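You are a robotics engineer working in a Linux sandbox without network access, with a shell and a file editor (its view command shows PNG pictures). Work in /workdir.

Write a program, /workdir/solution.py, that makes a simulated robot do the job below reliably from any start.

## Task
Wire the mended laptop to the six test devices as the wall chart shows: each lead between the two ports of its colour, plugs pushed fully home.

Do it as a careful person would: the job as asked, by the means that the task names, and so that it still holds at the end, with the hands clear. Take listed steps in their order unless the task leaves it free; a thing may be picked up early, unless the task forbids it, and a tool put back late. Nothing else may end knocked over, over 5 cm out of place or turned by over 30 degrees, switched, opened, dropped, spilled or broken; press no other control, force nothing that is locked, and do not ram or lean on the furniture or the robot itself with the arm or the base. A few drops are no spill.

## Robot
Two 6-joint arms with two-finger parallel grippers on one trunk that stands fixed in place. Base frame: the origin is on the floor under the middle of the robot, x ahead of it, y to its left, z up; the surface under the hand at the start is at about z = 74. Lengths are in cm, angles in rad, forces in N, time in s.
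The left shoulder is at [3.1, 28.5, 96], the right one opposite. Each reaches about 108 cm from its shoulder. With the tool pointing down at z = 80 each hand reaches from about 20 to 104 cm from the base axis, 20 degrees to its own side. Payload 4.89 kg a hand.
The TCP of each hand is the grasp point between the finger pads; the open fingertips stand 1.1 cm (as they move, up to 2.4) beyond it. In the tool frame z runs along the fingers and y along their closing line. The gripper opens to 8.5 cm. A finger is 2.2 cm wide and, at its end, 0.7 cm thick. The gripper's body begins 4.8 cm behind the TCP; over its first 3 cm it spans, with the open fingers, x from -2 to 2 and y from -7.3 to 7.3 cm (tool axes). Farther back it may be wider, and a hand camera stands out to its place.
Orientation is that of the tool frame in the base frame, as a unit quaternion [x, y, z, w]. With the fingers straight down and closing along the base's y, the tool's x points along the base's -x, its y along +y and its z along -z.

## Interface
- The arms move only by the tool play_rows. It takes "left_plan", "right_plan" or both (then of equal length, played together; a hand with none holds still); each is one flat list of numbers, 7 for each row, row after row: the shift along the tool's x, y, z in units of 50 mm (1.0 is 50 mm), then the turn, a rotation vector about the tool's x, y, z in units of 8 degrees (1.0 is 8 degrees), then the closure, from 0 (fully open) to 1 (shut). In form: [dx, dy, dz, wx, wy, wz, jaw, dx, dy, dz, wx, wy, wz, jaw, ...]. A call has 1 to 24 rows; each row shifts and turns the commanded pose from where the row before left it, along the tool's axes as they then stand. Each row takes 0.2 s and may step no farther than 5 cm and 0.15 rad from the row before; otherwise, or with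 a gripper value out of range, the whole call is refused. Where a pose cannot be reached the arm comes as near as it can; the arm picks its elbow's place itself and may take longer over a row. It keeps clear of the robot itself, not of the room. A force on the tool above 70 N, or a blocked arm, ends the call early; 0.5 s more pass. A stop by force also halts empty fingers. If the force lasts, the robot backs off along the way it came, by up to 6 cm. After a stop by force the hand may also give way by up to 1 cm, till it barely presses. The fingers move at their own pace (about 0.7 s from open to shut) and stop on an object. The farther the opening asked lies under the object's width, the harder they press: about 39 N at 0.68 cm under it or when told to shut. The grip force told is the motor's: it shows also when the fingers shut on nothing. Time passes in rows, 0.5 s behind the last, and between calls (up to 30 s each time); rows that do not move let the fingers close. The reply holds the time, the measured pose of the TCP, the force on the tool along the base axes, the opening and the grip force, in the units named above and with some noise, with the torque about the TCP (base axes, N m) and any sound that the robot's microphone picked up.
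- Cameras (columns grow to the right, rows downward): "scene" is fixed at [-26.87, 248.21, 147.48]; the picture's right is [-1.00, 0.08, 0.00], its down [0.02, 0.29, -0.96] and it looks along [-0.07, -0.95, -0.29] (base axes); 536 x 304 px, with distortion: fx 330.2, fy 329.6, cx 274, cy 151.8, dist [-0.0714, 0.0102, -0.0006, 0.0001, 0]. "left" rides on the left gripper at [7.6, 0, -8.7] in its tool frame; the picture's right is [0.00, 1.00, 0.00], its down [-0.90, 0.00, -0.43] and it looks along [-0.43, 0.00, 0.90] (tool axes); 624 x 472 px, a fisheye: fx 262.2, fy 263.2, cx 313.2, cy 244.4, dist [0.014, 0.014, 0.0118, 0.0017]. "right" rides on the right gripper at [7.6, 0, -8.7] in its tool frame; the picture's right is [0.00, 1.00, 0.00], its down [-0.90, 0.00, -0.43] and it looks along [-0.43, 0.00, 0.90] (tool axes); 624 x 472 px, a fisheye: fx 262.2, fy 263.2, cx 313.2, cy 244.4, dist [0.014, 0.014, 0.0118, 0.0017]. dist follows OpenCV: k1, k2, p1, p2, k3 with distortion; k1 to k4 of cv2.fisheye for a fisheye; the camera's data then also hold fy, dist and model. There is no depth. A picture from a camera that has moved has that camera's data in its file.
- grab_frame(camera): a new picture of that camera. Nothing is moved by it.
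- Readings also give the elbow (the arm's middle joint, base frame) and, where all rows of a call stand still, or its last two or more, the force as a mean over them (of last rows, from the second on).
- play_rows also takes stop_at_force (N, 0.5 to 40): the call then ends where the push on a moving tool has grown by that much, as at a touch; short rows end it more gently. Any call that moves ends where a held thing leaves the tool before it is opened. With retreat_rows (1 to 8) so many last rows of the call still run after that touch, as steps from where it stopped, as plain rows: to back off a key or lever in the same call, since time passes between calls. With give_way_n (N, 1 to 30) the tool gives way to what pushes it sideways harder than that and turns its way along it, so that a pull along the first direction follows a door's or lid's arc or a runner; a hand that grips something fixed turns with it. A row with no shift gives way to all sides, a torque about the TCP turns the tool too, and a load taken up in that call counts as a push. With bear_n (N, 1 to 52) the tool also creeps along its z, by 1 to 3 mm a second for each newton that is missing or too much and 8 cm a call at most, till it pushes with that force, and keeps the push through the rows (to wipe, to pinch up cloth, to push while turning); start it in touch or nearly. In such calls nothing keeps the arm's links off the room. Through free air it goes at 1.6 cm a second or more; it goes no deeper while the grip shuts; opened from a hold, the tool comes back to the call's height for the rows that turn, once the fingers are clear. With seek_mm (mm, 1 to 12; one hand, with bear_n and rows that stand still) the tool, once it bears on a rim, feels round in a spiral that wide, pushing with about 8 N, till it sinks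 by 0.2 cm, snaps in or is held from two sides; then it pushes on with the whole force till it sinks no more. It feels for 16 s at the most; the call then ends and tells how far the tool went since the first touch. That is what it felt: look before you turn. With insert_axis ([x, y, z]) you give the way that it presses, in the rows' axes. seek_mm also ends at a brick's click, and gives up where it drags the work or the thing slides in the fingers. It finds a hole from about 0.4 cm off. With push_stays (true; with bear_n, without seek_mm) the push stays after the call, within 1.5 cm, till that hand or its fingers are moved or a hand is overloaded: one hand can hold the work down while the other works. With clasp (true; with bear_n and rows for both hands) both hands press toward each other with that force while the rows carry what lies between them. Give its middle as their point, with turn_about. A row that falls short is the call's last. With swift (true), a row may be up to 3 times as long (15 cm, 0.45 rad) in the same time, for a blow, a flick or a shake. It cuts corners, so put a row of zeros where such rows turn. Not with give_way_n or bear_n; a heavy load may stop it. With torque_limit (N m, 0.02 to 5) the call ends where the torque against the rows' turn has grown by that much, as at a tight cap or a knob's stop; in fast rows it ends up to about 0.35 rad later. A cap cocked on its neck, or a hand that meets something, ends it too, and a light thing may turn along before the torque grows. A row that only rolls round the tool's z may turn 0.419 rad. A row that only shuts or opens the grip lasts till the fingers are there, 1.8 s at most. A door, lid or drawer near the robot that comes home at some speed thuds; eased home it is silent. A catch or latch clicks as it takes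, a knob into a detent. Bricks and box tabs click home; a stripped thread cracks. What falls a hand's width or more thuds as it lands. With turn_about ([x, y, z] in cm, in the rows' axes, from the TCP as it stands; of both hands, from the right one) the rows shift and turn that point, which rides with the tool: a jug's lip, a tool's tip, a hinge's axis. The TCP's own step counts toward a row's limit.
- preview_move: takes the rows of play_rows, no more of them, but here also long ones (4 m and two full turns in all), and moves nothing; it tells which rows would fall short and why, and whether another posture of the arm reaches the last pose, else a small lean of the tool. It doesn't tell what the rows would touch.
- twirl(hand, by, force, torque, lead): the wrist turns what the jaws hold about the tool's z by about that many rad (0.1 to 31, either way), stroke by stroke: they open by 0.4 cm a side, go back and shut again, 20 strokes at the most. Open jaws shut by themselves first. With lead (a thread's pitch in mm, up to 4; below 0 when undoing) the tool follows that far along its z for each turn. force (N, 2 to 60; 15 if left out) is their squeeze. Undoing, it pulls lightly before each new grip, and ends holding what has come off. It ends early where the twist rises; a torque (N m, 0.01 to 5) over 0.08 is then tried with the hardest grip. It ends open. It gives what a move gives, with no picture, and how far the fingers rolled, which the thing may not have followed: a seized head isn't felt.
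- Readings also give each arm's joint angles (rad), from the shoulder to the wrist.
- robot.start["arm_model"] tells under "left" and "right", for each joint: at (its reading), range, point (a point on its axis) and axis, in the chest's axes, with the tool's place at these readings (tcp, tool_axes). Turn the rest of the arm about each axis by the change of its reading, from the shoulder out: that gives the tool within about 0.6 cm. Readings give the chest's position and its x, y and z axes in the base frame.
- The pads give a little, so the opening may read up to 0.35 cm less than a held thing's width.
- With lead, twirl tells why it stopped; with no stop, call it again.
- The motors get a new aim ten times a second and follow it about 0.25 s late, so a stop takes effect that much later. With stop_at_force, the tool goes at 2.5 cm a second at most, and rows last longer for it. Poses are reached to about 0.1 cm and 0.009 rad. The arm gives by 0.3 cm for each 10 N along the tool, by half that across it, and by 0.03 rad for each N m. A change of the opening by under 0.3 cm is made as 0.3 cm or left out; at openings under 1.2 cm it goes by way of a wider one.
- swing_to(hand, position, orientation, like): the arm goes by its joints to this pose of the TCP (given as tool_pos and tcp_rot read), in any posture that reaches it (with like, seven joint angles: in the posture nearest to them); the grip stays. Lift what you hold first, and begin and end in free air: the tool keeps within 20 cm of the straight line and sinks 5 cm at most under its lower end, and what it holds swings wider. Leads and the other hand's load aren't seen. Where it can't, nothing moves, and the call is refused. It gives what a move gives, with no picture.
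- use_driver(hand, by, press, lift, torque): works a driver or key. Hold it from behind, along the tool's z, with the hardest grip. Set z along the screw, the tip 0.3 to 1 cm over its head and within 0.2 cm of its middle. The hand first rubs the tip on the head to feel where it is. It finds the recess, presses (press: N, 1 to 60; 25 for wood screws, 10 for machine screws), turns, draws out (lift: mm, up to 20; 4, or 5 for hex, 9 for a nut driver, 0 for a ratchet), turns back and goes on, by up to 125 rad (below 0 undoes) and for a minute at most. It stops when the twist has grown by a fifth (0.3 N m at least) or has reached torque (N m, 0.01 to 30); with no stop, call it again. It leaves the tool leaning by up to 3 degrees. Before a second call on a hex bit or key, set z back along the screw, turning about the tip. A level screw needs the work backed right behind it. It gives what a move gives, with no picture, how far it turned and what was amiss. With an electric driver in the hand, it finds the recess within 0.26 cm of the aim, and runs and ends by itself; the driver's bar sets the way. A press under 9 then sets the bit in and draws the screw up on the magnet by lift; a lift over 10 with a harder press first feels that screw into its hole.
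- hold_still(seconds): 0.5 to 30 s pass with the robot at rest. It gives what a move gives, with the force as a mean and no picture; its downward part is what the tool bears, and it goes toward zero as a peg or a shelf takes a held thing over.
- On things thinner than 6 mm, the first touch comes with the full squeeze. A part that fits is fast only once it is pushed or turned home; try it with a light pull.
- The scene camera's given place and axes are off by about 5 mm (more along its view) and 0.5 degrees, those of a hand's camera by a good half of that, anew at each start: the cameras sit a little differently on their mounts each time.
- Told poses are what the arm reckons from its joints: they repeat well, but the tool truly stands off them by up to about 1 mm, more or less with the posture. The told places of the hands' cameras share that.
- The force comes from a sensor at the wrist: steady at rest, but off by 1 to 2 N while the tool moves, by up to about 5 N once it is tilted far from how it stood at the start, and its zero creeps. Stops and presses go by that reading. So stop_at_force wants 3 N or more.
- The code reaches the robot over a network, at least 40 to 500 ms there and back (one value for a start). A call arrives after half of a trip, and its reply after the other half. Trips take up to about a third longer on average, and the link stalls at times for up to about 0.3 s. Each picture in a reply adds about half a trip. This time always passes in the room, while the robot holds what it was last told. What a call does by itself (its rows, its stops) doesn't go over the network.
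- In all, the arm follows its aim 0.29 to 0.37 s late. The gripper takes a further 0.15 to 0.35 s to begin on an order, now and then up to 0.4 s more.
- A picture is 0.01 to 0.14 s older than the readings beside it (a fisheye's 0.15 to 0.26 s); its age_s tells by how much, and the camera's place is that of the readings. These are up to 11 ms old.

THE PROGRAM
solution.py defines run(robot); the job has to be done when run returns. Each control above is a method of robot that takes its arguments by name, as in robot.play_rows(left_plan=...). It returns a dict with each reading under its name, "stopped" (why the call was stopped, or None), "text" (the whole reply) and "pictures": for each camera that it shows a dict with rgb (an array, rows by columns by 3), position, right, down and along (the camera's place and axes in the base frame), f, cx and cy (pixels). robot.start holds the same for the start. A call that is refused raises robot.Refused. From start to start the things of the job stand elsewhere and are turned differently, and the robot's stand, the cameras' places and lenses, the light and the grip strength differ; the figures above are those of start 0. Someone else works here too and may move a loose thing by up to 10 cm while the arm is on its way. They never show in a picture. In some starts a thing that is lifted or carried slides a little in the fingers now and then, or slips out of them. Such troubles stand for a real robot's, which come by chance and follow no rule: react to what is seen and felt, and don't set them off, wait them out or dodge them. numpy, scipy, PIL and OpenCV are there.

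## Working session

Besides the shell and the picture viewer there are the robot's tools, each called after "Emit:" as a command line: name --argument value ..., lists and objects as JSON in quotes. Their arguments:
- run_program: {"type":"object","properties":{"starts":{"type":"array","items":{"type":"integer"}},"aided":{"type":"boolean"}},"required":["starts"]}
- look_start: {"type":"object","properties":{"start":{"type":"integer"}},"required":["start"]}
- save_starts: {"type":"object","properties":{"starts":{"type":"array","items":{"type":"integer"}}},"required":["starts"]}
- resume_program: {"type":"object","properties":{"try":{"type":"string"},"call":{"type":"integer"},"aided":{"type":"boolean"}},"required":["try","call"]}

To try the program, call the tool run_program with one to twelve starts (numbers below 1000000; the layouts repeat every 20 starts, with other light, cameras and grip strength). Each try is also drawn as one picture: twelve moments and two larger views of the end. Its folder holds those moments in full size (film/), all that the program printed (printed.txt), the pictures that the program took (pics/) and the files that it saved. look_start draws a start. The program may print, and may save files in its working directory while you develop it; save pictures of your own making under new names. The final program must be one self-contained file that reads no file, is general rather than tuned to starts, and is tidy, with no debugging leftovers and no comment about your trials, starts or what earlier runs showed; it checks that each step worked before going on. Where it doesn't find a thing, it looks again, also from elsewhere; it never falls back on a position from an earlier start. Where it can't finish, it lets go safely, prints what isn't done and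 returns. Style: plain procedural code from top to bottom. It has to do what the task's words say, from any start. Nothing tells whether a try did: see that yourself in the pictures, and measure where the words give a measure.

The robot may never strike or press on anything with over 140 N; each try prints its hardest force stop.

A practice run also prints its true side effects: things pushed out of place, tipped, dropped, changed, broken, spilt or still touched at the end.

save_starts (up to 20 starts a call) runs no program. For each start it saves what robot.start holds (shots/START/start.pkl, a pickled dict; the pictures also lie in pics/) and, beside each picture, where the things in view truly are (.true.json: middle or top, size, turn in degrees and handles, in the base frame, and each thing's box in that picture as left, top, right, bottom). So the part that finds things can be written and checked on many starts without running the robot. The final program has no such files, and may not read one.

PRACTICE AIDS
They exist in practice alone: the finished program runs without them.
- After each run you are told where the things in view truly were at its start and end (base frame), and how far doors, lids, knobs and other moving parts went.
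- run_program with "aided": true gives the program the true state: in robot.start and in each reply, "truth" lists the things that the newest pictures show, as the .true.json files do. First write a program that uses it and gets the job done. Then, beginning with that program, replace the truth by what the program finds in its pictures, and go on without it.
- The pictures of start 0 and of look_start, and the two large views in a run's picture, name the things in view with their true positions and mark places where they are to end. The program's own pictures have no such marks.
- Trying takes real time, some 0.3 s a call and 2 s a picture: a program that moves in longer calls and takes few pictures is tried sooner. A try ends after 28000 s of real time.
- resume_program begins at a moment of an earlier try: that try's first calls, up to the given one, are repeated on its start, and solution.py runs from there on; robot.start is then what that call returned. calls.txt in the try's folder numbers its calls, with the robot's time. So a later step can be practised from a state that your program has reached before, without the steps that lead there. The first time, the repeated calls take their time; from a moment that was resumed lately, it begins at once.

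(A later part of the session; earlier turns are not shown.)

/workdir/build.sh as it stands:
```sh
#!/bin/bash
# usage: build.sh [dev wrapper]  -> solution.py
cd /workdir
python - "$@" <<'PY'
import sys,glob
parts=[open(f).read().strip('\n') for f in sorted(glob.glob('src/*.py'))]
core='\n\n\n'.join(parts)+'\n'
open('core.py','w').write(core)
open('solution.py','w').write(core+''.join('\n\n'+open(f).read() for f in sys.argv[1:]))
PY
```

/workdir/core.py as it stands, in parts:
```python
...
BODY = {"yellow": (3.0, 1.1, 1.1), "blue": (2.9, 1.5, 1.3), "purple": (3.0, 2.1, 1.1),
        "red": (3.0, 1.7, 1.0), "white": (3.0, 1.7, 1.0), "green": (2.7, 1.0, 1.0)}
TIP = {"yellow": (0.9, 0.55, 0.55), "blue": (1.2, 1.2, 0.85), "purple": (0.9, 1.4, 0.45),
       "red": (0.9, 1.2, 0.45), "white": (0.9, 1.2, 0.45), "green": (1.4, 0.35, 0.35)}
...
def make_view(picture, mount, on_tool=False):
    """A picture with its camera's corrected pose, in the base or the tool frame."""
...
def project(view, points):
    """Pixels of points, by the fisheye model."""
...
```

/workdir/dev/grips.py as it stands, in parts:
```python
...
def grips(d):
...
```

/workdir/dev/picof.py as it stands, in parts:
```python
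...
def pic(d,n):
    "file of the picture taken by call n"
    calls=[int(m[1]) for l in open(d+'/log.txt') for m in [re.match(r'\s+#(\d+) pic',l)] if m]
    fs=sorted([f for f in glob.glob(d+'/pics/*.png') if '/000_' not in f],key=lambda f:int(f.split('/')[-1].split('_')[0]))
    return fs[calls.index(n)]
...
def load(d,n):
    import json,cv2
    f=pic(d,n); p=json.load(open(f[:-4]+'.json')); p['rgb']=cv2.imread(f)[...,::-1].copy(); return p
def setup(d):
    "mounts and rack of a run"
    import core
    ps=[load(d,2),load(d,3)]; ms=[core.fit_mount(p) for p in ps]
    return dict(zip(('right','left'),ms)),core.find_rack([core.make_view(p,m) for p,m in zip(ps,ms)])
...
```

```bash
cd /workdir && cat src/d_plugs.py
```

```text
# ----------------------------------------------------------------- the leads

def disc(radius):
    size = 2 * round(radius / GRAIN) + 1
    return cv2.getStructuringElement(cv2.MORPH_ELLIPSE, (size, size))


def scan_bench(view, rack, reach=30.0):
    """Maps of the bench round the camera's foot: how fully each cell shows each lead."""
    corner = view["at"][:2] - reach
    xs, ys = np.meshgrid(*(start + np.arange(0, 2 * reach, GRAIN) for start in corner))
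    points = np.stack([xs, ys, np.full_like(xs, BENCH_Z + 0.5)], axis=-1)
    pixels = project(view, points)
    seen = ((rack_local(rack, points)[..., 0] < -0.8) & (pixels[..., 1] > 2) & (pixels[..., 1] < FINGER_ROW)
            & (np.linalg.norm(pixels - view["centre"], axis=-1) < 295))
    rgb = resample(view, points)
    rgb[~seen] = np.median(rgb[seen], axis=0)

    coarse = cv2.resize(rgb, None, fx=0.25, fy=0.25, interpolation=cv2.INTER_AREA).astype(np.uint8)
    plain = np.maximum(cv2.resize(cv2.medianBlur(coarse, 25), rgb.shape[1::-1]), 1).astype(np.float32)
    ratio = cv2.GaussianBlur(rgb / plain, (0, 0), 0.7)
    maps = {colour: np.minimum(cells / np.percentile(np.r_[cells[cells > 0.6], 1.0], 70), 1)
            for colour, cells in tint_maps(ratio, most=3.0).items()}

    # White stands out from the shade that surrounds it, even on an overexposed bench.
    light = ratio.mean(axis=2)
    tinted = cv2.dilate((np.max(list(maps.values()), axis=0) > 0.4).astype(np.uint8), disc(GRAIN)) > 0
    shade = cv2.morphologyEx(np.where(tinted, 1.0, light), cv2.MORPH_OPEN, disc(1.3))
    contrast = 0.12 + np.minimum(255 / plain.mean(axis=2) - 1, 0.3)
    maps["white"] = np.clip(2 * (light - shade) / contrast - 0.5, 0, 1) * ~tinted
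    return {"corner": corner, "foot": view["at"][:2], "seen": seen.astype(np.float32),
            "maps": {colour: (cells * seen).astype(np.float32) for colour, cells in maps.items()}}


def read_map(scan, cells, places):
    return sample(cells, (np.asarray(places)[..., :2] - scan["corner"]) / GRAIN)


def lay_out(local, place, heading):
    """Bench points of (ahead, left) offsets from one or more places with headings."""
    angle = np.radians(np.asarray(heading, float))[..., None]
    ahead, left = np.asarray(local, float).T
    offsets = np.stack([ahead * np.cos(angle) - left * np.sin(angle),
                        ahead * np.sin(angle) + left * np.cos(angle)], axis=-1)
    return np.asarray(place)[..., None, :2] + offsets


def patch(aheads, lefts):
    return np.array([[ahead, left] for ahead in aheads for left in lefts], float)


def plug_pattern(colour):
    """Offsets from a plug's middle, weighted by whether its colour belongs there."""
    length, width, _ = BODY[colour]
    end, side = length / 2, width / 2
    tip_lefts = (-side - 0.1, side + 0.1) if colour == "white" else (-0.3, 0, 0.3)
    parts = ((patch(np.linspace(0.15 - end, end - 0.15, 9), np.array([-1, -0.7, 0.7, 1]) * (side - 0.15)), 0.8),
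             (patch(-end - np.array([0.3, 0.7, 1.1, 1.5]), [0]), 0.2),
             (patch(np.linspace(-end, end, 7), [-side - 0.3, side + 0.3]), -0.5),
             (patch(-end - np.array([0.35, 0.8]), [-0.75, 0.75]), -0.2),
             (patch(end + np.array([0.3, 0.6]), tip_lefts), -0.2),
             (patch(end + TIP[colour][0] + np.array([0.4, 0.9]), [-0.6, -0.2, 0.2, 0.6]), -0.3))
    return (np.vstack([points for points, _ in parts]),
            np.concatenate([np.full(len(points), weight / len(points)) for points, weight in parts]))


def find_plugs(scan, colour):
    """The lead's plugs that lie in the scan, best first."""
    cells = cv2.GaussianBlur(scan["maps"][colour], (0, 0), 0.8)
    pattern, weights = plug_pattern(colour)
    thick = cv2.blur(cells, (7, 7))[::2, ::2]
    rows, columns = np.nonzero(thick > max(0.5, np.sort(thick, axis=None)[-1500]))
    places = scan["corner"] + 2 * GRAIN * np.c_[columns, rows]
    headings = np.arange(-180.0, 180.0, 15.0)
    scores = read_map(scan, cells, lay_out(pattern, places[:, None], headings[None])) @ weights

    plugs = []
    while len(plugs) < 2 and scores.size and scores.max() > 0.4:
        i, j = np.unravel_index(scores.argmax(), scores.shape)
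        best = np.r_[places[i], headings[j]]
        for step in (0.12, 0.06, 0.03):
            trials = best + box_corners(*[np.arange(-2, 3)] * 3) * [step, step, 35 * step]
            fits = read_map(scan, cells, lay_out(pattern, trials[:, :2], trials[:, 2])) @ weights
            best = trials[fits.argmax()]
        ahead, left = turn("z", best[2])[:2, :2].T @ (places - best[:2]).T
        scores[(np.abs(ahead) < 3.0) & (np.abs(left) < BODY[colour][1] / 2 + 0.3)] = 0
        in_view = read_map(scan, scan["seen"], lay_out(pattern, best[:2], best[2])).mean() > 0.9
        if in_view and fits.max() > (0.6 if colour in ROUND_TIPS else 0.5):
            plugs.append({"colour": colour, "place": best[:2], "heading": wrap(best[2]), "fit": fits.max()})
    return plugs


def trace_cable(scan, plug, length=22.0, step=0.5):
    """Rows of x, y and heading along the cable, from the plug's boot on, as far as it shows."""
    cells = cv2.GaussianBlur(scan["maps"][plug["colour"]], (0, 0), 1.0)
    boot = lay_out([[-BODY[plug["colour"]][0] / 2 - BOOT, 0]], plug["place"], plug["heading"])[0]
    paths, totals = np.array([[[*boot, plug["heading"] + 180, 1.0]]]), np.zeros(1)
    bends = np.array([-20, -12, -6, 0, 6, 12, 20])
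    for _ in range(int(length / step)):
        headings = (paths[:, -1, 2, None] + bends).ravel()
        paths = np.repeat(paths, len(bends), axis=0)
        places = lay_out([[step, 0]], paths[:, -1, :2], headings)[:, 0]
        support = read_map(scan, cells, places)
        totals = (totals[:, None] - (bends / 45) ** 2).ravel() + support
        keep = np.argsort(-totals)[:80]
        paths = np.concatenate([paths, np.c_[places, headings, support][:, None]], axis=1)[keep]
        totals = totals[keep]
    return paths[0, :np.cumsum(paths[0, :, 3] - 0.25).argmax() + 1, :3]


def other_leads(scan, colour, points):
    """How fully the points show any lead but this one."""
    return np.max([read_map(scan, cells, points) for other, cells in scan["maps"].items() if other != colour], axis=0)


def fingers_fit(scan, place, heading, width):
    """Whether the bench is bare where the fingers come down on either side of a thing so wide."""
    lefts = np.arange(width / 2 + 0.35, width / 2 + PLAY + FINGER_THICK + 0.25, GRAIN)
    room = patch(np.arange(-FINGER_HALF - 0.2, FINGER_HALF + 0.21, GRAIN), np.r_[-lefts, lefts])
    points = lay_out(room, place, heading)
    taken = np.max([read_map(scan, cells, points) for cells in scan["maps"].values()], axis=0)
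    return np.sum((taken > 0.5) | (read_map(scan, scan["seen"], points) < 0.5)) * GRAIN ** 2 < 0.1


def grip_place(plug):
    return lay_out([[BODY[plug["colour"]][0] / 2 - GRIP_BACK, 0]], plug["place"], plug["heading"])[0]


def is_free(scan, rack, plug):
    """Whether the hand can come down on the plug, and no other lead crosses it."""
    place, heading = grip_place(plug), plug["heading"]
    length, width, _ = BODY[plug["colour"]]
    top = patch(np.arange(-length / 2 - BOOT, length / 2 - 0.2, GRAIN),
                np.arange(0.15 - width / 2, width / 2 - 0.1, GRAIN))
    crossed = np.sum(other_leads(scan, plug["colour"], lay_out(top, plug["place"], heading)) > 0.5) * GRAIN ** 2
    return (crossed < 0.15 and abs(heading) < WRIST_RANGE and fingers_fit(scan, place, heading, width)
            and hand_clears(rack, *pose_on_bench(place, heading, LEAN)))


def leads_on_top(scan, plug):
    """The colours of the leads that lie across this end's half of the cable."""
    path = plug["cable"][:, :2]
    points = np.linspace(path[:-1], path[1:], 4).reshape(-1, 2)
    return {colour for colour, cells in scan["maps"].items()
            if colour != plug["colour"] and np.sum(read_map(scan, cells, points) > 0.6) > 1}


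def choose_port(rack, plug, plugs):
    """The open port for this end of the lead that leaves the cable uncrossed."""
    ports = [port for port in rack["ports"] if port["colour"] == plug["colour"] and not port["filled"]]
    ports.sort(key=lambda port: port["slot"])
    twins = [other for other in plugs if other["colour"] == plug["colour"] and other is not plug]
    if len(ports) == 1 or not twins:
        aside = rack_local(rack, [*plug["place"], BENCH_Z])[1]
        return min(ports, key=lambda port: abs(port["slot"] - aside))
    own, other = plug["cable"], twins[0]["cable"]
    last = min(len(own), len(other), 29) - 1
    twin_is_left = (other[last, :2] - own[last, :2]) @ heading_axes(plug["heading"])[1][:2] > 0
    return ports[0] if twin_is_left else ports[1]


def seated_twin(rack, colour):
    return next((port for port in rack["ports"] if port["colour"] == colour and port["filled"]), None)


def cable_course(rack, port):
    """Roughly where the cable will hang once this port is filled (bench points)."""
    twin = seated_twin(rack, port["colour"])
    if twin is None:
        local = patch(np.arange(-18, 0), [port["slot"]])
    else:
        middle, half = (port["slot"] + twin["slot"]) / 2, (port["slot"] - twin["slot"]) / 2
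        angles = np.linspace(0, math.pi, 40)
        local = np.c_[-(26 - 0.6 * abs(half)) * np.sin(angles) ** 0.7, middle + half * np.cos(angles)]
    return lay_out(local, rack["origin"], rack["heading"])


def find_pinch(scan, rack, plug):
    """The nearest place behind the plug where its cable can be pinched, with the hand's heading; or None."""
    for x, y, heading in plug["cable"][3:-2]:
        place, heading = np.array([x, y]), wrap(2 * heading) / 2
        under = other_leads(scan, plug["colour"], lay_out(patch(np.linspace(-1.5, 1.5, 13), [0]), place, heading))
        if (under.max() < 0.5 and fingers_fit(scan, place, heading, CABLE)
                and hand_clears(rack, *pose_on_bench(place, heading, 0))):
            return place, heading
    return None


def plan_pull(scan, rack, plug, pinch):
    """The shift of the pinched cable that trails its plug to the barest spot, and the plug's turn."""
    taken = (np.max(list(scan["maps"].values()), axis=0) > 0.5).astype(np.uint8)
    own = np.vstack([lay_out([[2.0, 0]], plug["place"], plug["heading"]), plug["cable"][:28, :2]])
    moving = cv2.polylines(np.zeros_like(taken), [np.int32((own - scan["corner"]) / GRAIN)], False, 1, 20)
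    taken[(moving > 0) & (scan["maps"][plug["colour"]] > 0.3)] = 0
    room = cv2.distanceTransform(np.uint8((taken == 0) & (scan["seen"] > 0)), cv2.DIST_L2, 3) * GRAIN

    link = plug["place"] - pinch
    span, bearing = np.linalg.norm(link), math.degrees(math.atan2(link[1], link[0]))
    twin = seated_twin(rack, plug["colour"])
    options = []
    for swerve in range(-80, 81, 20):
        for distance in (4, 6, 8, 10, 13):
            shift = -distance * heading_axes(bearing + swerve)[0][:2]
            lag = 2 * math.atan(math.tan(math.radians(swerve) / 2) * math.exp(-distance / span))
            swing = swerve - math.degrees(lag)
            place = pinch + shift + span * heading_axes(bearing + swing)[0][:2]
            depth, aside, _ = rack_local(rack, [*place, BENCH_Z])
            cost = (-3 * min(read_map(scan, room, place[None])[0], 4.0) + 0.15 * distance
                    + abs(wrap(bearing + swing)) / 40 + max(0.0, 11 + depth) + max(0.0, abs(aside) - 46))
            if twin is not None:
                slack = CABLE_LENGTH - span - np.linalg.norm(pinch + shift - twin["place"][:2])
                cost += 2 * max(0.0, -slack)
            options.append((cost + 2 * max(0.0, 36 - (pinch + shift)[0]), swing, *shift))
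    _, swing, *shift = min(options)
    return np.array(shift), swing
```

```bash
cd /workdir && cat src/f_job.py; cat dev/log.py
```

```text
# -------------------------------------------------------------------- survey

def park(arm):
    position, frame = pose(arm)
    move(arm, ([*position[:2], max(position[2], 94.0)], frame), ([50.0, 45.0 * arm["side"], 98.0], tool_frame(0, 0)))


def survey_rack(arms):
    """Calibrate both cameras and find the rack; or None."""
    for x, y, z, lean in ((52, 24, 98, 45), (46, 20, 100, 48), (56, 28, 97, 40), (42, 26, 104, 42)):
        move_both(arms, [([x, y * arm["side"], z], tool_frame(0, lean)) for arm in arms])
        pictures = [snapshot(arm) for arm in arms]
        for arm, picture in zip(arms, pictures):
            if arm["mount"] is None:
                arm["mount"] = fit_mount(picture)
        if all(arm["mount"] is not None for arm in arms):
            rack = find_rack([make_view(picture, arm["mount"]) for arm, picture in zip(arms, pictures)])
            if rack:
                return rack
    return None


def measure_ports(arm, rack):
    """Place the ports on this hand's side as this hand sees them from close by."""
    for slots, middle in ((LAPTOP_SLOTS, 4.0), (DEVICE_SLOTS, 30.2)):
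        middle *= arm["side"]
        near = [port for port in rack["ports"] if port["slot"] in slots and abs(port["slot"] - middle) < 15]
        for back, aside, lean in ((4.5, 0, 32), (5.5, 1.5, 36), (4.5, -1.5, 30), (6.5, 0, 40)):
            goal, frame = rack_point(rack, [-back, middle + aside, 8.5]), tool_frame(rack["heading"], lean)
            move(arm, (goal + [-3, 0, 8], frame), (goal, frame), rest=2)
            fitted = fit_ports(look(arm), rack, near)
            move(arm, (goal + [-3, 0, 8], frame))
            if fitted:
                for port in near:
                    if port["colour"] in arm["colours"]:
                        port["place"] = rack_point(fitted, [0, port["slot"], PORT_HEIGHT])
                break


def open_ports(arm, rack):
    return [port for port in rack["ports"]
            if port["colour"] in arm["colours"] and port["place"] is not None and not port["filled"]]


def look_down(arm, rack, foot, height):
    """Scan the bench from above a place, and list the loose plugs on it."""
    frame = tool_frame(rack["heading"], -8)
    goal = np.array([*foot[:2], BENCH_Z + height]) - frame @ CAMERA_AT
    position, held_frame = pose(arm)
    move(arm, ([*position[:2], max(position[2], 88.0)], held_frame), (goal, frame), rest=1)
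    scan = scan_bench(look(arm), rack)
    wanted = [port["colour"] for port in rack["ports"] if not port["filled"]]
    plugs = [plug for colour in set(wanted) for plug in find_plugs(scan, colour)[:wanted.count(colour)]]
    for plug in plugs:
        plug["cable"] = trace_cable(scan, plug)
    for plug in plugs:
        plug["free"] = is_free(scan, rack, plug)
        plug["under"] = leads_on_top(scan, plug) & set(wanted)
        plug["port"] = choose_port(rack, plug, plugs)
        plug["range"] = np.linalg.norm(plug["place"] - scan["foot"])
    return scan, plugs


def list_plugs(arm, rack):
    """The loose plugs round this hand's side of the bench, each as seen from nearest."""
    plugs = []
    for x, y in ((-8, 15), (-8, 36), (-25, 34), (-25, 10), (-8, -8), (-25, -12), (-16, 50)):
        plugs += look_down(arm, rack, rack_point(rack, [x, y * arm["side"], 0]), 34)[1]
        plugs.sort(key=lambda plug: plug["range"])
        plugs = [plug for i, plug in enumerate(plugs)
                 if all(np.linalg.norm(plug["place"] - other["place"]) > 1.2 for other in plugs[:i])]
        own = [plug for plug in plugs if plug["colour"] in arm["colours"]]
        if len(own) >= len(open_ports(arm, rack)) or (own and x < -8):
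            break
    return plugs


def effort(rack, plug, plugs):
    """Low for a free plug of an uppermost lead whose cable, once it hangs, covers no other plug."""
    course = cable_course(rack, plug["port"])
    covers = sum(np.linalg.norm(course - other["place"], axis=1).min() < 3.0 for other in plugs if other is not plug)
    under = any(other["under"] for other in plugs if other["colour"] == plug["colour"])
    x, y, _ = rack_local(rack, [*plug["place"], BENCH_Z])
    return 400 * (not plug["free"]) + 200 * under + 40 * covers + abs(x) + 0.5 * abs(y - plug["port"]["slot"])


def look_closely(arm, rack, guess):
    """The plug as seen from right above it, with that scan; or None, None."""
    for _ in range(3):
        scan, plugs = look_down(arm, rack, guess["place"] + [-2.0, 0.0], 24)
        plugs = [plug for plug in plugs if plug["colour"] == guess["colour"]]
        if not plugs:
            break
        plug = min(plugs, key=lambda plug: np.linalg.norm(plug["place"] - guess["place"]))
        if plug["range"] < 4.5:
            return plug, scan
        guess = plug
    return None, None


# ------------------------------------------------------------------ handling

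def come_down(arm, place, heading, lean, gap):
    """Lower the fingers round a place until they touch. How high over the bench that is."""
    goal, frame = pose_on_bench(place, heading, lean)
    set_gap(arm, gap)
    move(arm, ([*goal[:2], pose(arm)[0][2]], frame), (goal + 1.8 * UP, frame), rest=1)
    if move(arm, (goal + 0.5 * UP, frame), step=0.5, stop_at_force=5):
        move(arm, (goal - 0.4 * UP, frame), step=0.1, stop_at_force=3.5)
    return pose(arm)[0][2] - goal[2]


def shut(arm):
    set_gap(arm, 0)
    play([(arm, still_rows(arm, 2))])
    return finger_gap(arm)


def let_go(arm):
    """Open a little, back off along the fingers, and rise."""
    set_gap(arm, finger_gap(arm) + 2 * PLAY)
    play([(arm, still_rows(arm, 2))])
    position, frame = pose(arm)
    clear = position - 3.0 * frame[:, 2]
    move(arm, (clear, frame), (clear + 5.0 * UP, frame))


def pull_free(arm, rack, scan, plug):
    """Pinch the plug's cable and trail the plug to a bare spot."""
    pinch = find_pinch(scan, rack, plug)
    if pinch is None:
        return
    place, heading = pinch
    shift, swing = plan_pull(scan, rack, plug, place)
    if come_down(arm, place, heading, 0, CABLE + 2 * PLAY) < 0.25 and 0.1 < shut(arm) < CABLE + 0.2:
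        position, frame = pose(arm)
        goal, turned = position + [*shift, 0], turn("z", swing) @ frame
        move(arm, (position + 0.6 * UP, frame), (goal + 0.6 * UP, turned), step=2.0, stop_at_force=7)
    let_go(arm)


def grip_plug(arm, plug):
    """Grip a plug where it lies. Its tip's place and its axis in the tool frame; or None."""
    length, width, height = BODY[plug["colour"]]
    landing = come_down(arm, grip_place(plug), plug["heading"], LEAN, width + 2 * PLAY)
    if landing > 0.25 or abs(shut(arm) - width) > 0.25:
        return None
    position, frame = pose(arm)
    ahead = np.cross(frame[:, 1], UP)
    tip = np.array([*plug["place"], BENCH_Z + landing + height / 2]) + (length / 2 + TIP[plug["colour"]][0]) * ahead
    return {"tip": frame.T @ (tip - position) * [1, 0, 1], "axis": frame.T @ ahead}


def pose_at_port(rack, port, held, distance):
    """The tool's pose with the held plug's tip this far before the port."""
    frame = tool_frame(rack["heading"], LEAN)
    return port["place"] - distance * heading_axes(rack["heading"])[0] - frame @ held["tip"], frame


def tip_offset(arm, rack, port, held):
    """Where the held plug's tip is from the port's mouth, along the rack's axes."""
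    position, frame = pose(arm)
    return (position + frame @ held["tip"] - port["place"]) @ turn("z", rack["heading"])


def carry(arm, rack, port, held):
    """Bring the held plug before its port, low and well out from the rack. True if nothing caught."""
    position, frame = pose(arm)
    x, y, z = rack_local(rack, position)
    staging, level = pose_at_port(rack, port, held, 7.0)
    out = rack_point(rack, [min(x, rack_local(rack, staging)[0]), y, z + 4.0])
    return move(arm, (position + 2.0 * UP, frame), (out, frame), (staging + 1.0 * UP, level),
                pose_at_port(rack, port, held, 1.8), step=2.0, stop_at_force=8)


def push_home(arm, rack, port, held):
    axes = turn("z", rack["heading"])
    for distance in (1.2, 0.75, 0.35):
        nudge(arm, axes @ ([-distance, 0, 0] - tip_offset(arm, rack, port, held)), rest=1)
        _say('   tip', tip_offset(arm, rack, port, held))
    look(arm)
    snaps, resting = arm["state"]["snaps"], tool_force(arm)
    for _ in range(30):
        nudge(arm, 0.12 * axes[:, 0])
        off, push = tip_offset(arm, rack, port, held), tool_force(arm) - resting
        _say('   tip', off, push, arm["state"]["reading"].get("heard"))
        if arm["state"]["snaps"] > snaps or push[0] < -36 or off[0] > TIP[port["colour"]][0] + 0.45:
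            break
    look(arm)
    nudge(arm, push[0] / 40 * axes[:, 0])
    return arm["state"]["snaps"] > snaps or off[0] > TIP[port["colour"]][0] - 0.3


def take_plug(arm, rack, plug):
    held = grip_plug(arm, plug)
    if held is not None:
        look(arm)
        if carry(arm, rack, plug["port"], held):
            plug["port"]["filled"] = push_home(arm, rack, plug["port"], held)
    let_go(arm)


def wire_side(arm, rack, patient):
    """Seat this hand's plugs; if patient, only while one lies free and uppermost."""
    for _ in range(12):
        if not open_ports(arm, rack):
            break
        plugs = list_plugs(arm, rack)
        own = [plug for plug in plugs if plug["colour"] in arm["colours"]]
        if not own:
            break
        guess = min(own, key=lambda plug: effort(rack, plug, plugs))
        _say('  efforts', [(p['colour'], p['place'], round(effort(rack, p, plugs))) for p in own])
        if patient and effort(rack, guess, plugs) >= 200:
            break
        plug, scan = look_closely(arm, rack, guess)
        if plug is not None and plug["free"]:
            take_plug(arm, rack, plug)
        elif plug is not None:
            pull_free(arm, rack, scan, plug)
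    park(arm)


def run(robot):
    state = {"robot": robot, "reading": robot.start, "snaps": 0}
    arms = [{"name": name, "side": side, "state": state, "jaw": 0.0, "mount": None} for name, side in SIDES.items()]
    rack = survey_rack(arms)
    if rack is None:
        print("Not done: the rack of devices was not found.")
        return
    for arm in arms:
        arm["colours"] = [port["colour"] for port in rack["ports"]
                          if port["slot"] in DEVICE_SLOTS and port["slot"] * arm["side"] > 0]
        park(arm)
    for arm in arms:
        measure_ports(arm, rack)
        park(arm)
    for patient in (True, False):
        for arm in arms:
            if open_ports(arm, rack):
                wire_side(arm, rack, patient)
# ---- development logging
import pickle, time as _time
_LOG = open('log.txt', 'w')
_REC = []
np.set_printoptions(precision=2, suppress=True, linewidth=200)
def _say(*a):
    print(*a, file=_LOG, flush=True)
class _Spy:
    def __init__(s, robot):
        s.robot, s.start, s.Refused, s.n = robot, robot.start, robot.Refused, 0
    def __getattr__(s, name):
        def call(**kw):
            s.n += 1
            r = getattr(s.robot, name)(**kw)
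            if name == 'grab_frame':
                _say(f'  #{s.n} pic {kw["camera"]}')
                if r.get('truth'): _REC.append(('truth', s.n, r['truth']))
            elif name != 'preview_move':
                h = 'left' if 'left_plan' in kw else kw.get('hand', 'right')
                lim = {k: v for k, v in kw.items() if 'plan' not in k and k != 'insert_axis'}
                _say(f'  #{s.n} t={r["t"]:.1f} {h[0]} n={len(kw.get(h + "_plan", [])) // 7} {lim or ""} p={np.array(r[h + "_tool_pos"])} F={np.array(r[h + "_ft_force"])} T={np.array(r[h + "_torque"])} gap={r[h + "_finger_gap"]} {(r["stopped"] or "").replace("the force on the tool changed by as much as was asked","FORCE").split("; the commanded")[0]}')
                if 'heard' in r['text']:
                    _say('     HEARD', [l for l in r['text'].split('\n') if 'heard' in l], repr(r.get('heard')))
            return r
        return call
def _short(v):
        if 'maps' in v: return 'scan'
        if 'rgb' in v: return 'view'
        if 'ports' in v: return f'rack({v["origin"]},{v["heading"]:.2f})'
        if 'jaw' in v: return v['name']
        if 'slot' in v: return f'port({v["colour"]},{v["slot"]},{v["place"]})'
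        if 'fit' in v: return f'plug({v["colour"]},{v["place"]},{v["heading"]:.0f},fit={v["fit"]:.2f},free={v.get("free")},under={v.get("under") or ""},to={v.get("port", {}).get("slot")})'
    if isinstance(v, (list, tuple)): return '[' + ', '.join(_short(x) for x in v) + ']'
    if isinstance(v, float): return f'{v:.2f}'
    return str(v)
def _trace(name):
    f = globals()[name]
    def g(*a, **k):
        if name in _ENTER: _say('>', name, _short([x for x in a if not (isinstance(x, dict) and ('ports' in x or 'maps' in x))]))
        r = f(*a, **k)
        _say('<', name, _short(r))
        return r
    globals()[name] = g
_ENTER = ('grip_plug', 'push_home', 'pull_free', 'put_down', 'carry')
for _n in 'survey_rack fit_ports look_closely plan_pull come_down grip_plug carry push_home pull_free put_down check_ports held_shift is_seated find_pinch'.split():
    if _n in globals(): _trace(_n)
_run = run
def run(robot):
    try:
        _run(_Spy(robot))
    finally:
        pickle.dump(_REC, open('rec.pkl', 'wb'))
```

```bash
cd /workdir && cat dev/picof.py dev/grips.py dev/calib.py; ls runs; ls runs/009_start2 | head -20; python dev/grips.py runs/009_start2
```

```text
import sys,glob,re
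def pic(d,n):
    "file of the picture taken by call n"
    calls=[int(m[1]) for l in open(d+'/log.txt') for m in [re.match(r'\s+#(\d+) pic',l)] if m]
    fs=sorted([f for f in glob.glob(d+'/pics/*.png') if '/000_' not in f],key=lambda f:int(f.split('/')[-1].split('_')[0]))
    return fs[calls.index(n)]
if __name__=='__main__':
    d=None; out=[]
    for a in sys.argv[1:]:
        if a.isdigit(): out.append(pic(d,int(a)))
        else: d=a
    print(' '.join(out))
def load(d,n):
    import json,cv2
    f=pic(d,n); p=json.load(open(f[:-4]+'.json')); p['rgb']=cv2.imread(f)[...,::-1].copy(); return p
def setup(d):
    "mounts and rack of a run"
    import core
    ps=[load(d,2),load(d,3)]; ms=[core.fit_mount(p) for p in ps]
    return dict(zip(('right','left'),ms)),core.find_rack([core.make_view(p,m) for p,m in zip(ps,ms)])
def view(d,n,ms):
    import core
    return core.make_view(load(d,n),ms['left' if 'left' in pic(d,n) else 'right'])
import sys,re
def grips(d):
    "per grip: colour, slot, close look, pic after grip, pic before port, pic after push, landing"
    out=[];g=None
    for l in open(d+'/log.txt'):
        m=re.match(r'\s+#(\d+) pic',l)
        if m:
            last=int(m[1])
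            if g is not None: g['pics'].append(last)
        if l.startswith('> grip_plug'):
            g={'colour':re.search(r'plug\((\w+)',l)[1],'slot':re.search(r'to=([-\d.]+)',l)[1],'pics':[last],'line':l}; out.append(g)
        if l.startswith('< push_home') or l.startswith('< grip_plug None') or l.startswith('< carry False'): g=None
    return out
if __name__=='__main__':
    for g in grips(sys.argv[1]): print(g['colour'],g['slot'],g['pics'])
def run(robot):
    state = {"robot": robot, "reading": robot.start, "snaps": 0}
    arms = [{"name": name, "side": side, "state": state, "jaw": 0.0, "mount": None} for name, side in SIDES.items()]
    rack = survey_rack(arms)
    for port in rack['ports']: port['place']=rack_point(rack,[0,port['slot'],PORT_HEIGHT])
    for arm in arms:
        arm["colours"] = [port["colour"] for port in rack["ports"] if port["slot"] in DEVICE_SLOTS and port["slot"] * arm["side"] > 0]
        park(arm)
    for arm in arms:
        plugs=list_plugs(arm,rack)
        for colour in arm['colours']:
            own=[p for p in plugs if p['colour']==colour and p['free']]
            if not own: continue
            plug,scan=look_closely(arm,rack,min(own,key=lambda p:p['place'][0]))
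            if plug is None or not plug['free']: continue
            L,w,h=BODY[colour]
            for lean in (12,20,4,-4,-12):
                if not hand_clears(rack,*pose_on_bench(grip_place(plug),plug['heading'],lean)): continue
                goal,frame=pose_on_bench(grip_place(plug),plug['heading'],lean)
                goal[2]=BENCH_Z+FINGER_REACH*math.cos(math.radians(lean))+FINGER_HALF*abs(math.sin(math.radians(lean)))
                set_gap(arm,w+2*PLAY)
                move(arm,([*goal[:2],pose(arm)[0][2]],frame),(goal+0.7*UP,frame),rest=1)
                move(arm,(goal-0.4*UP,frame),step=0.1,stop_at_force=3.5)
                landing=pose(arm)[0][2]-goal[2]
                gap=shut(arm); p0,f0=pose(arm)
                centre=f0.T@(np.array([*plug['place'],BENCH_Z+landing+h/2])-p0)
                ahead=f0.T@np.cross(f0[:,1],UP)
                a=snapshot(arm)
                move(arm,(p0+4*UP,f0),rest=1)
                b=snapshot(arm)
                move(arm,(p0+0.08*UP,f0),step=2,rest=1)
                for q in (a,b): q['rgb']=q['rgb'][:380].copy()
                _REC.append(dict(colour=colour,lean=lean,centre=centre,ahead=ahead,gap=gap,pics=(a,b),mount=arm['mount'],landing=landing))
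                set_gap(arm,w+2*PLAY); play([(arm,still_rows(arm,2))]); move(arm,(p0+2*UP,f0))
            move(arm,(pose(arm)[0]+6*UP,pose(arm)[1]))
        park(arm)
002_start0
003_start0
004_start0
007_start1
007_start12
007_start14
007_start16
007_start2
007_start5
008_start0
008_start1
008_start2
008_start5
009_start1
009_start14
009_start16
009_start2
009_start5
009_start8
010_start14
010_start29
010_start37
010_start53
calls.txt
film
film.png
log.txt
pics
printed.txt
rec.pkl
solution.py
red -30.2 [23, 28, 33, 49]
white -6.0 [58, 63, 68, 82]
red -2.0 [91, 96, 101, 115]
white -22.0 [135, 140, 145, 158]
green -38.5 [165, 170, 175, 191]
green -10.0 [198, 203, 208, 226]
yellow 38.5 [234, 239, 244, 259]
purple 30.2 [266, 271, 276, 291]
blue 6.0 [301, 306, 311, 327]
blue 22.0 [334, 339, 344, 362]
purple 2.0 [369, 374, 379, 398]
yellow 10.0 [424, 429, 434, 448]
```

```bash
cd /workdir && cat > dev/inhand_mont.py <<'EOF'
import sys; sys.path[:0]=['.','dev']
import numpy as np, cv2, core
from picof import *
from grips import grips
d=sys.argv[1]; ms,rack=setup(d)
rows=[[],[]]
for g in grips(d):
    if len(g['pics'])<3: continue
    for k in (1,2):
        p=load(d,g['pics'][k]); m=ms['left' if 'left' in pic(d,g['pics'][k]) else 'right']
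        v=core.make_view(p,m,on_tool=True)
        c=core.project(v,[0,0,1.6]).round().astype(int)
        im=p['rgb'][c[1]-55:c[1]+55,c[0]-32:c[0]+32]
        rows[k-1].append(cv2.resize(im,None,fx=4,fy=4,interpolation=cv2.INTER_CUBIC))
out=np.vstack([np.hstack(r[i:i+6]) for i in (0,6) for r in rows])
cv2.imwrite('v/m.png',out[...,::-1]); print(out.shape)
EOF
./build.sh dev/log.py; python dev/inhand_mont.py runs/009_start2
```

```text
(1760, 1536, 3)
```

View /workdir/v/m.png

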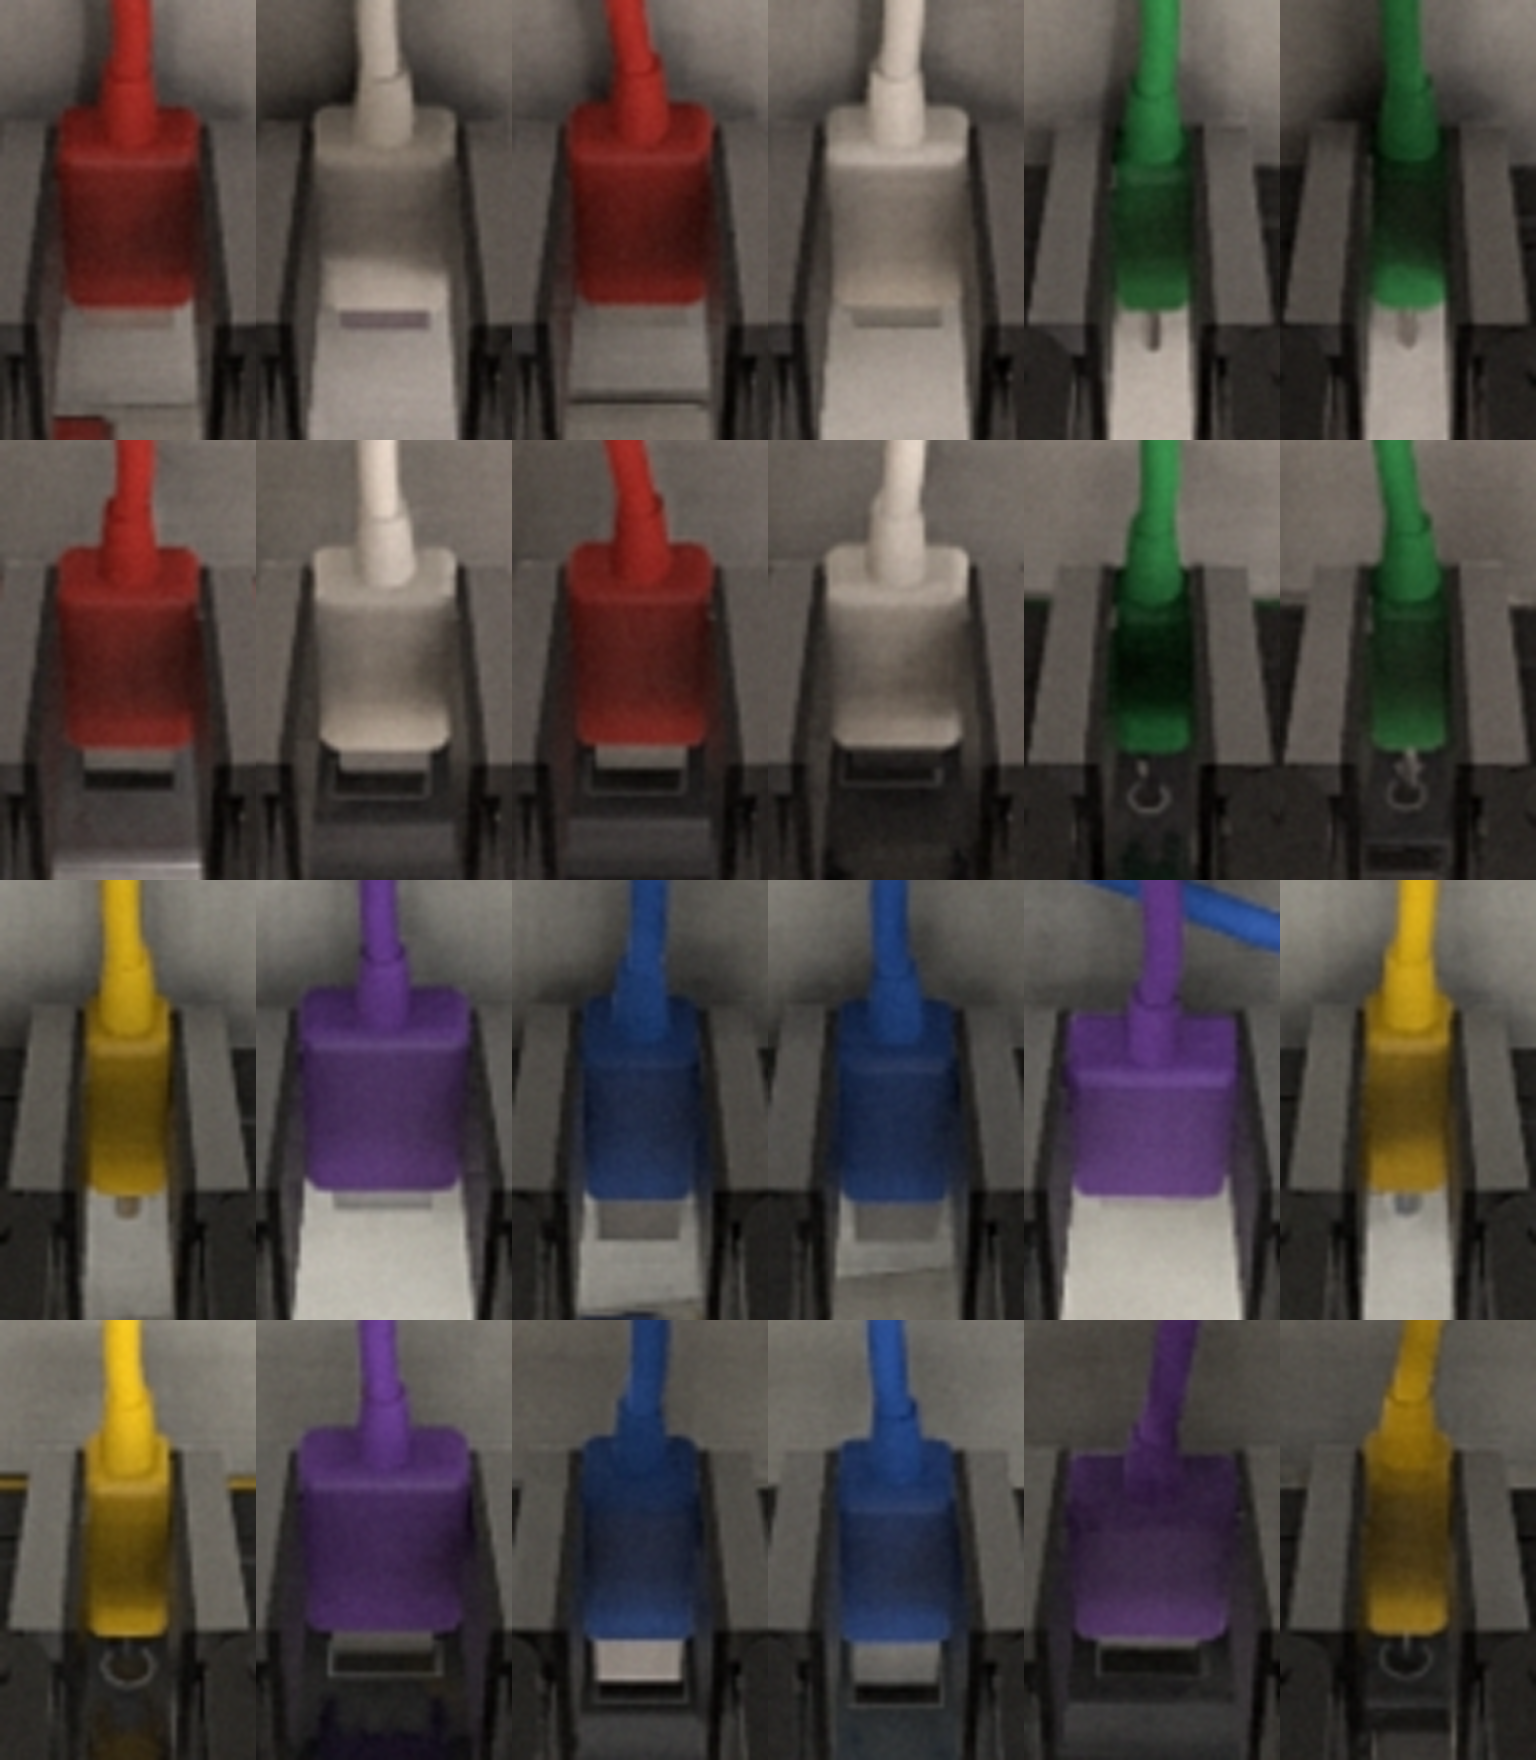

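```bash
cd /workdir && sed -n 1,75p runs/009_start2/log.txt | cut -c1-220; cat dev/story.py
```

```text
  #1 t=2.1 l n=7  p=[51.99 24.03 98.01] F=[-1.1 -0.3  0.2] T=[ 0.   -0.06  0.13] gap=8.51 
  #2 pic right
  #3 pic left
< survey_rack rack([ 78. -14.  74.],0.00)
  #4 t=5.6 r n=7  p=[ 50.07 -44.94  98.02] F=[-0.7  0.3  0.1] T=[-0.05 -0.09  0.01] gap=8.51 
  #5 t=8.0 l n=7  p=[49.93 45.02 98.08] F=[ 0.  -0.5 -0.5] T=[ 0.07 -0.02  0.  ] gap=8.51 
  #6 t=11.4 r n=12  p=[ 73.47 -17.97  82.39] F=[-0.5  0.2 -0.5] T=[-0.05 -0.12 -0.01] gap=8.51 
  #7 pic right
< fit_ports rack([ 78.16 -13.97  73.96],0.06)
  #8 t=13.0 r n=2  p=[ 70.48 -18.04  90.51] F=[-0.5 -0.6 -0.6] T=[ 0.03 -0.11  0.04] gap=8.51 
  #9 t=15.8 r n=10  p=[ 73.51 -44.19  82.58] F=[-0.1  0.6 -0.9] T=[-0.1  -0.11 -0.05] gap=8.51 
  #10 pic right
< fit_ports rack([ 78.22 -13.97  73.94],-0.05)
  #11 t=17.4 r n=2  p=[ 70.59 -44.26  90.49] F=[ 0.4  0.6 -1. ] T=[-0.09 -0.02 -0.06] gap=8.51 
  #12 t=19.5 r n=6  p=[ 49.97 -45.07  98.06] F=[-1.4  0.   0.2] T=[ 0.   -0.19  0.  ] gap=8.51 
  #13 t=23.9 l n=18  p=[73.6  -9.96 82.55] F=[-1.1 -0.5 -0.5] T=[ 0.03 -0.14  0.12] gap=8.51 
  #14 pic left
< fit_ports rack([ 78.23 -13.99  73.96],0.01)
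  #15 t=25.6 l n=2  p=[ 70.48 -10.06  90.45] F=[-0.9 -1.2 -0.9] T=[ 0.11 -0.13  0.16] gap=8.51 
  #16 t=28.4 l n=10  p=[73.45 16.28 82.52] F=[-1.8 -0.7 -0.6] T=[ 0.05 -0.22  0.14] gap=8.51 
  #17 pic left
< fit_ports rack([ 78.19 -14.    73.96],-0.01)
  #18 t=30.0 l n=2  p=[70.46 16.16 90.47] F=[-1.1 -0.2 -0.6] T=[ 0.   -0.14  0.09] gap=8.51 
  #19 t=32.6 l n=9  p=[49.95 45.01 98.09] F=[-0.5 -1.5 -0.1] T=[ 0.21 -0.09 -0.01] gap=8.51 
  #20 t=35.4 r n=9  p=[ 76.34 -28.94  98.42] F=[-0.4 -1.1 -0.1] T=[ 0.14 -0.06 -0.02] gap=8.51 
  #21 pic right
  efforts [('red', array([ 73.21, -34.01]), 54), ('white', array([ 71.05, -21.11]), 54), ('red', array([ 72.84, -40.61]), 47), ('green', array([ 64.55, -40.14]), 662), ('white', array([ 69.55, -14.58]), 51), ('green', ar
  #22 t=38.0 r n=6  p=[ 77.18 -40.68  88.33] F=[-0.8 -0.5  0.6] T=[ 0.07 -0.12  0.02] gap=8.51 
  #23 pic right
< look_closely [plug(red,[ 72.89 -40.58],-4,fit=0.87,free=True,under=,to=-30.2), scan]
> grip_plug [right, plug(red,[ 72.89 -40.58],-4,fit=0.87,free=True,under=,to=-30.2)]
  #24 t=40.8 r n=7  p=[ 72.16 -40.44  78.45] F=[ 0.  -0.3  0.5] T=[0.01 0.02 0.02] gap=2.56 
  #25 t=42.3 r n=3 {'stop_at_force': 5} p=[ 72.12 -40.58  77.07] F=[-1.  -0.3  0.5] T=[ 0.03 -0.13  0.04] gap=2.56 
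  #26 t=44.6 r n=9 {'stop_at_force': 3.5} p=[ 72.1  -40.48  76.53] F=[-0.4 -0.4  0.8] T=[ 0.05 -0.05  0.04] gap=2.56 stopped in row 8 (right hand): FORCE
< come_down -0.07
  #27 t=46.3 r n=2  p=[ 72.1  -40.48  76.58] F=[ 0.4 -0.6  1.5] T=[0.09 0.06 0.03] gap=1.73 
< grip_plug {'tip': array([-2.68, -0.  ,  2.76]), 'axis': array([-0.98, -0.  ,  0.21])}
  #28 pic right
> carry [right, port(red,-30.2,[ 78.19 -44.17  78.29]), {'tip': array([-2.68, -0.  ,  2.76]), 'axis': array([-0.98, -0.  ,  0.21])}]
  #29 t=53.8 r n=9 {'stop_at_force': 8} p=[ 73.24 -44.18  80.4 ] F=[-1.3 -0.2 -1.1] T=[ 0.01 -0.21  0.01] gap=1.67 
< carry True
> push_home [right, port(red,-30.2,[ 78.19 -44.17  78.29]), {'tip': array([-2.68, -0.  ,  2.76]), 'axis': array([-0.98, -0.  ,  0.21])}]
  #30 t=55.0 r n=2  p=[ 73.81 -44.18  80.38] F=[-1.3  0.1 -0.5] T=[-0.04 -0.19 -0.01] gap=1.67 
   tip [-1.18 -0.   -0.05]
  #31 t=56.3 r n=2  p=[ 74.23 -44.19  80.44] F=[-0.7 -0.5 -1. ] T=[ 0.06 -0.14  0.02] gap=1.67 
   tip [-0.77 -0.01  0.  ]
  #32 t=57.5 r n=2  p=[ 74.66 -44.21  80.45] F=[-0.2  0.  -0.4] T=[-0.04 -0.05  0.  ] gap=1.67 
   tip [-0.33 -0.03  0.02]
  #33 pic right
  #34 t=58.9 r n=1  p=[ 74.75 -44.19  80.48] F=[-0.7  0.5 -1.3] T=[-0.09 -0.14 -0.02] gap=1.67 
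   tip [-0.24 -0.01  0.05] [-0.5  0.5 -0.9] None
  #35 t=59.9 r n=1  p=[ 74.87 -44.16  80.45] F=[-0.7 -0.6 -1.1] T=[ 0.07 -0.12  0.02] gap=1.67 
   tip [-0.12  0.02  0.02] [-0.5 -0.6 -0.7] None
  #36 t=61.0 r n=1  p=[ 75.   -44.13  80.43] F=[-0.9 -0.2 -1. ] T=[-0.01 -0.16  0.  ] gap=1.67 
   tip [ 0.    0.05 -0.01] [-0.7 -0.2 -0.6] None
  #37 t=62.0 r n=1  p=[ 75.1  -44.2   80.37] F=[-1.6 -0.8 -2.1] T=[-0.03 -0.05 -0.02] gap=1.67 
   tip [ 0.1  -0.02 -0.07] [-1.4 -0.8 -1.7] None
  #38 t=63.0 r n=1  p=[ 75.14 -44.18  80.38] F=[-3.4 -1.2 -2.8] T=[ 0.02 -0.05 -0.02] gap=1.67 
   tip [ 0.14 -0.   -0.07] [-3.2 -1.2 -2.4] None
  #39 t=64.1 r n=1  p=[ 75.2  -44.14  80.39] F=[-4.7 -0.8 -2.4] T=[-0.08  0.04 -0.04] gap=1.67 
   tip [ 0.2   0.03 -0.06] [-4.5 -0.8 -2. ] None
  #40 t=65.2 r n=1  p=[ 75.31 -44.17  80.4 ] F=[-7.8 -0.6 -1.4] T=[-0.04  0.15  0.  ] gap=1.67 
   tip [ 0.3   0.01 -0.06] [-7.6 -0.6 -1. ] None
  #41 t=66.2 r n=1  p=[ 75.32 -44.17  80.41] F=[-10.3   0.   -1. ] T=[-0.03  0.19  0.  ] gap=1.67 
   tip [ 0.3   0.01 -0.06] [-10.1   0.   -0.6] None
  #42 t=67.2 r n=1  p=[ 75.44 -44.19  80.39] F=[-10.9  -1.1  -0.8] T=[ 0.01  0.22 -0.01] gap=1.67 
   tip [ 0.42 -0.01 -0.08] [-10.7  -1.1  -0.4] None
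  #43 t=68.2 r n=1  p=[ 75.45 -44.19  80.4 ] F=[-13.4  -0.8  -0.5] T=[0.01 0.28 0.  ] gap=1.67 
   tip [ 0.43 -0.01 -0.08] [-13.2  -0.8  -0.1] None
  #44 t=69.3 r n=1  p=[ 75.58 -44.17  80.42] F=[-13.5  -1.5  -0.7] T=[ 0.03  0.25 -0.02] gap=1.67 
   tip [ 0.56  0.01 -0.06] [-13.3  -1.5  -0.3] None
  #45 t=70.3 r n=1  p=[ 75.61 -44.17  80.42] F=[-17.   -1.4   0.2] T=[ 0.    0.26 -0.02] gap=1.67 
   tip [ 0.58  0.   -0.06] [-16.8  -1.4   0.6] None
  #46 t=71.3 r n=1  p=[ 75.61 -44.16  80.43] F=[-20.   -1.7   0.7] T=[-0.04  0.32 -0.04] gap=1.67 
   tip [ 0.58  0.01 -0.06] [-19.8  -1.7   1.1] None
import sys,re
for d in sys.argv[1:]:
    print(d); n=0
    for l in open(d+'/log.txt'):
        m=re.match(r'\s+#(\d+) pic',l)
        if m: n=m[1]
        if l.startswith(('< look_closely','< find_pinch','< plan_pull','< grip_plug None','< carry False','< push_home','< put_down','!')) or (l.startswith('< come_down') and float(l.split()[-1])>.2):
            print(' ',n,l.strip()[2:130].replace(', scan]','').replace('look_closely [plug',''))
```

```bash
cd /workdir && cat > dev/mk_inhand.py <<'EOF'
# collect in-hand pictures of the runs into v/inhand.pkl
import sys; sys.path[:0]=['.','dev']
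import numpy as np, cv2, core, pickle, re, glob
from picof import *
from grips import grips
out=[]
for d in sorted(glob.glob('runs/009_*')):
    ms,rack=setup(d)
    txt=open(d+'/log.txt').read()
    for g in grips(d):
        if len(g['pics'])<3: continue
        m=re.search(r"< grip_plug \{'tip': array\(\[([^\]]*)\]\), 'axis': array\(\[([^\]]*)\]\)\}\n\s+#%d pic"%g['pics'][1],txt)
        tip=np.array(eval(m[1])); axis=np.array(eval(m[2])); axis/=np.linalg.norm(axis)
        c=g['colour']; centre=tip-axis*(core.BODY[c][0]/2+core.TIP[c][0])
        hand='left' if 'left' in pic(d,g['pics'][1]) else 'right'
        out.append(dict(name=f"{d[5:]}:{g['pics'][2]}",colour=c,centre=centre,ahead=axis,mount=ms[hand],pics=[load(d,n) for n in g['pics'][1:3]],lean=12,kind='run'))
for d in sorted(glob.glob('runs/010_*')):
    for r in pickle.load(open(d+'/rec.pkl','rb')):
        if isinstance(r,dict): out.append(dict(r,name=d[5:],kind='cal'))
pickle.dump(out,open('v/inhand.pkl','wb')); print(len(out))
EOF
python dev/mk_inhand.py
cat > dev/ih_draw.py <<'EOF'
import sys; sys.path[:0]=['.','dev']
import numpy as np, cv2, core, pickle
D=pickle.load(open('v/inhand.pkl','rb'))
def tile(r,k,pose=None,S=6):
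    v=core.make_view(r['pics'][k],r['mount'],on_tool=True)
    c=core.project(v,[0,0,1.6]).round().astype(int); x0,y0=c[0]-28,c[1]-50
    im=cv2.resize(v['rgb'][y0:y0+90,x0:x0+56],None,fx=S,fy=S,interpolation=cv2.INTER_CUBIC)
    im=(255*(im/255.)**0.7).astype(np.uint8)
    L,W,H=core.BODY[r['colour']]; cen,a=pose or (r['centre']*[1,0,1],r['ahead']); up=np.cross(a,[0,1,0]); up*=-np.sign(up[2])
    for aa,uu in ((L/2,H/2),(-L/2,H/2),(-L/2,-H/2)):
        for s in (-1,1):
            p=(core.project(v,cen+aa*a+uu*up+[0,s*W/2,0])-[x0,y0]+0.5)*S
            cv2.circle(im,tuple(np.int32(p)),2,(0,255,255),-1)
    for aa,uu,w in ((-L/2-0.9,0,0.35),(L/2+core.TIP[r['colour']][0],core.TIP[r['colour']][2]/2,core.TIP[r['colour']][1]/2)):
        for s in (-1,1):
            p=(core.project(v,cen+aa*a+uu*up+[0,s*w,0])-[x0,y0]+0.5)*S
            cv2.circle(im,tuple(np.int32(p)),2,(255,0,255),-1)
    return im
if __name__=='__main__':
    rows=[]
    for c in sys.argv[1:]:
        rs=[r for r in D if r['colour']==c and r['kind']=='run'][::2][:6]
        rows.append(np.hstack([tile(r,1,S=5) for r in rs]))
    cv2.imwrite('v/m.png',np.vstack(rows)[...,::-1])
EOF
python dev/ih_draw.py green yellow white
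```

```text
187
```

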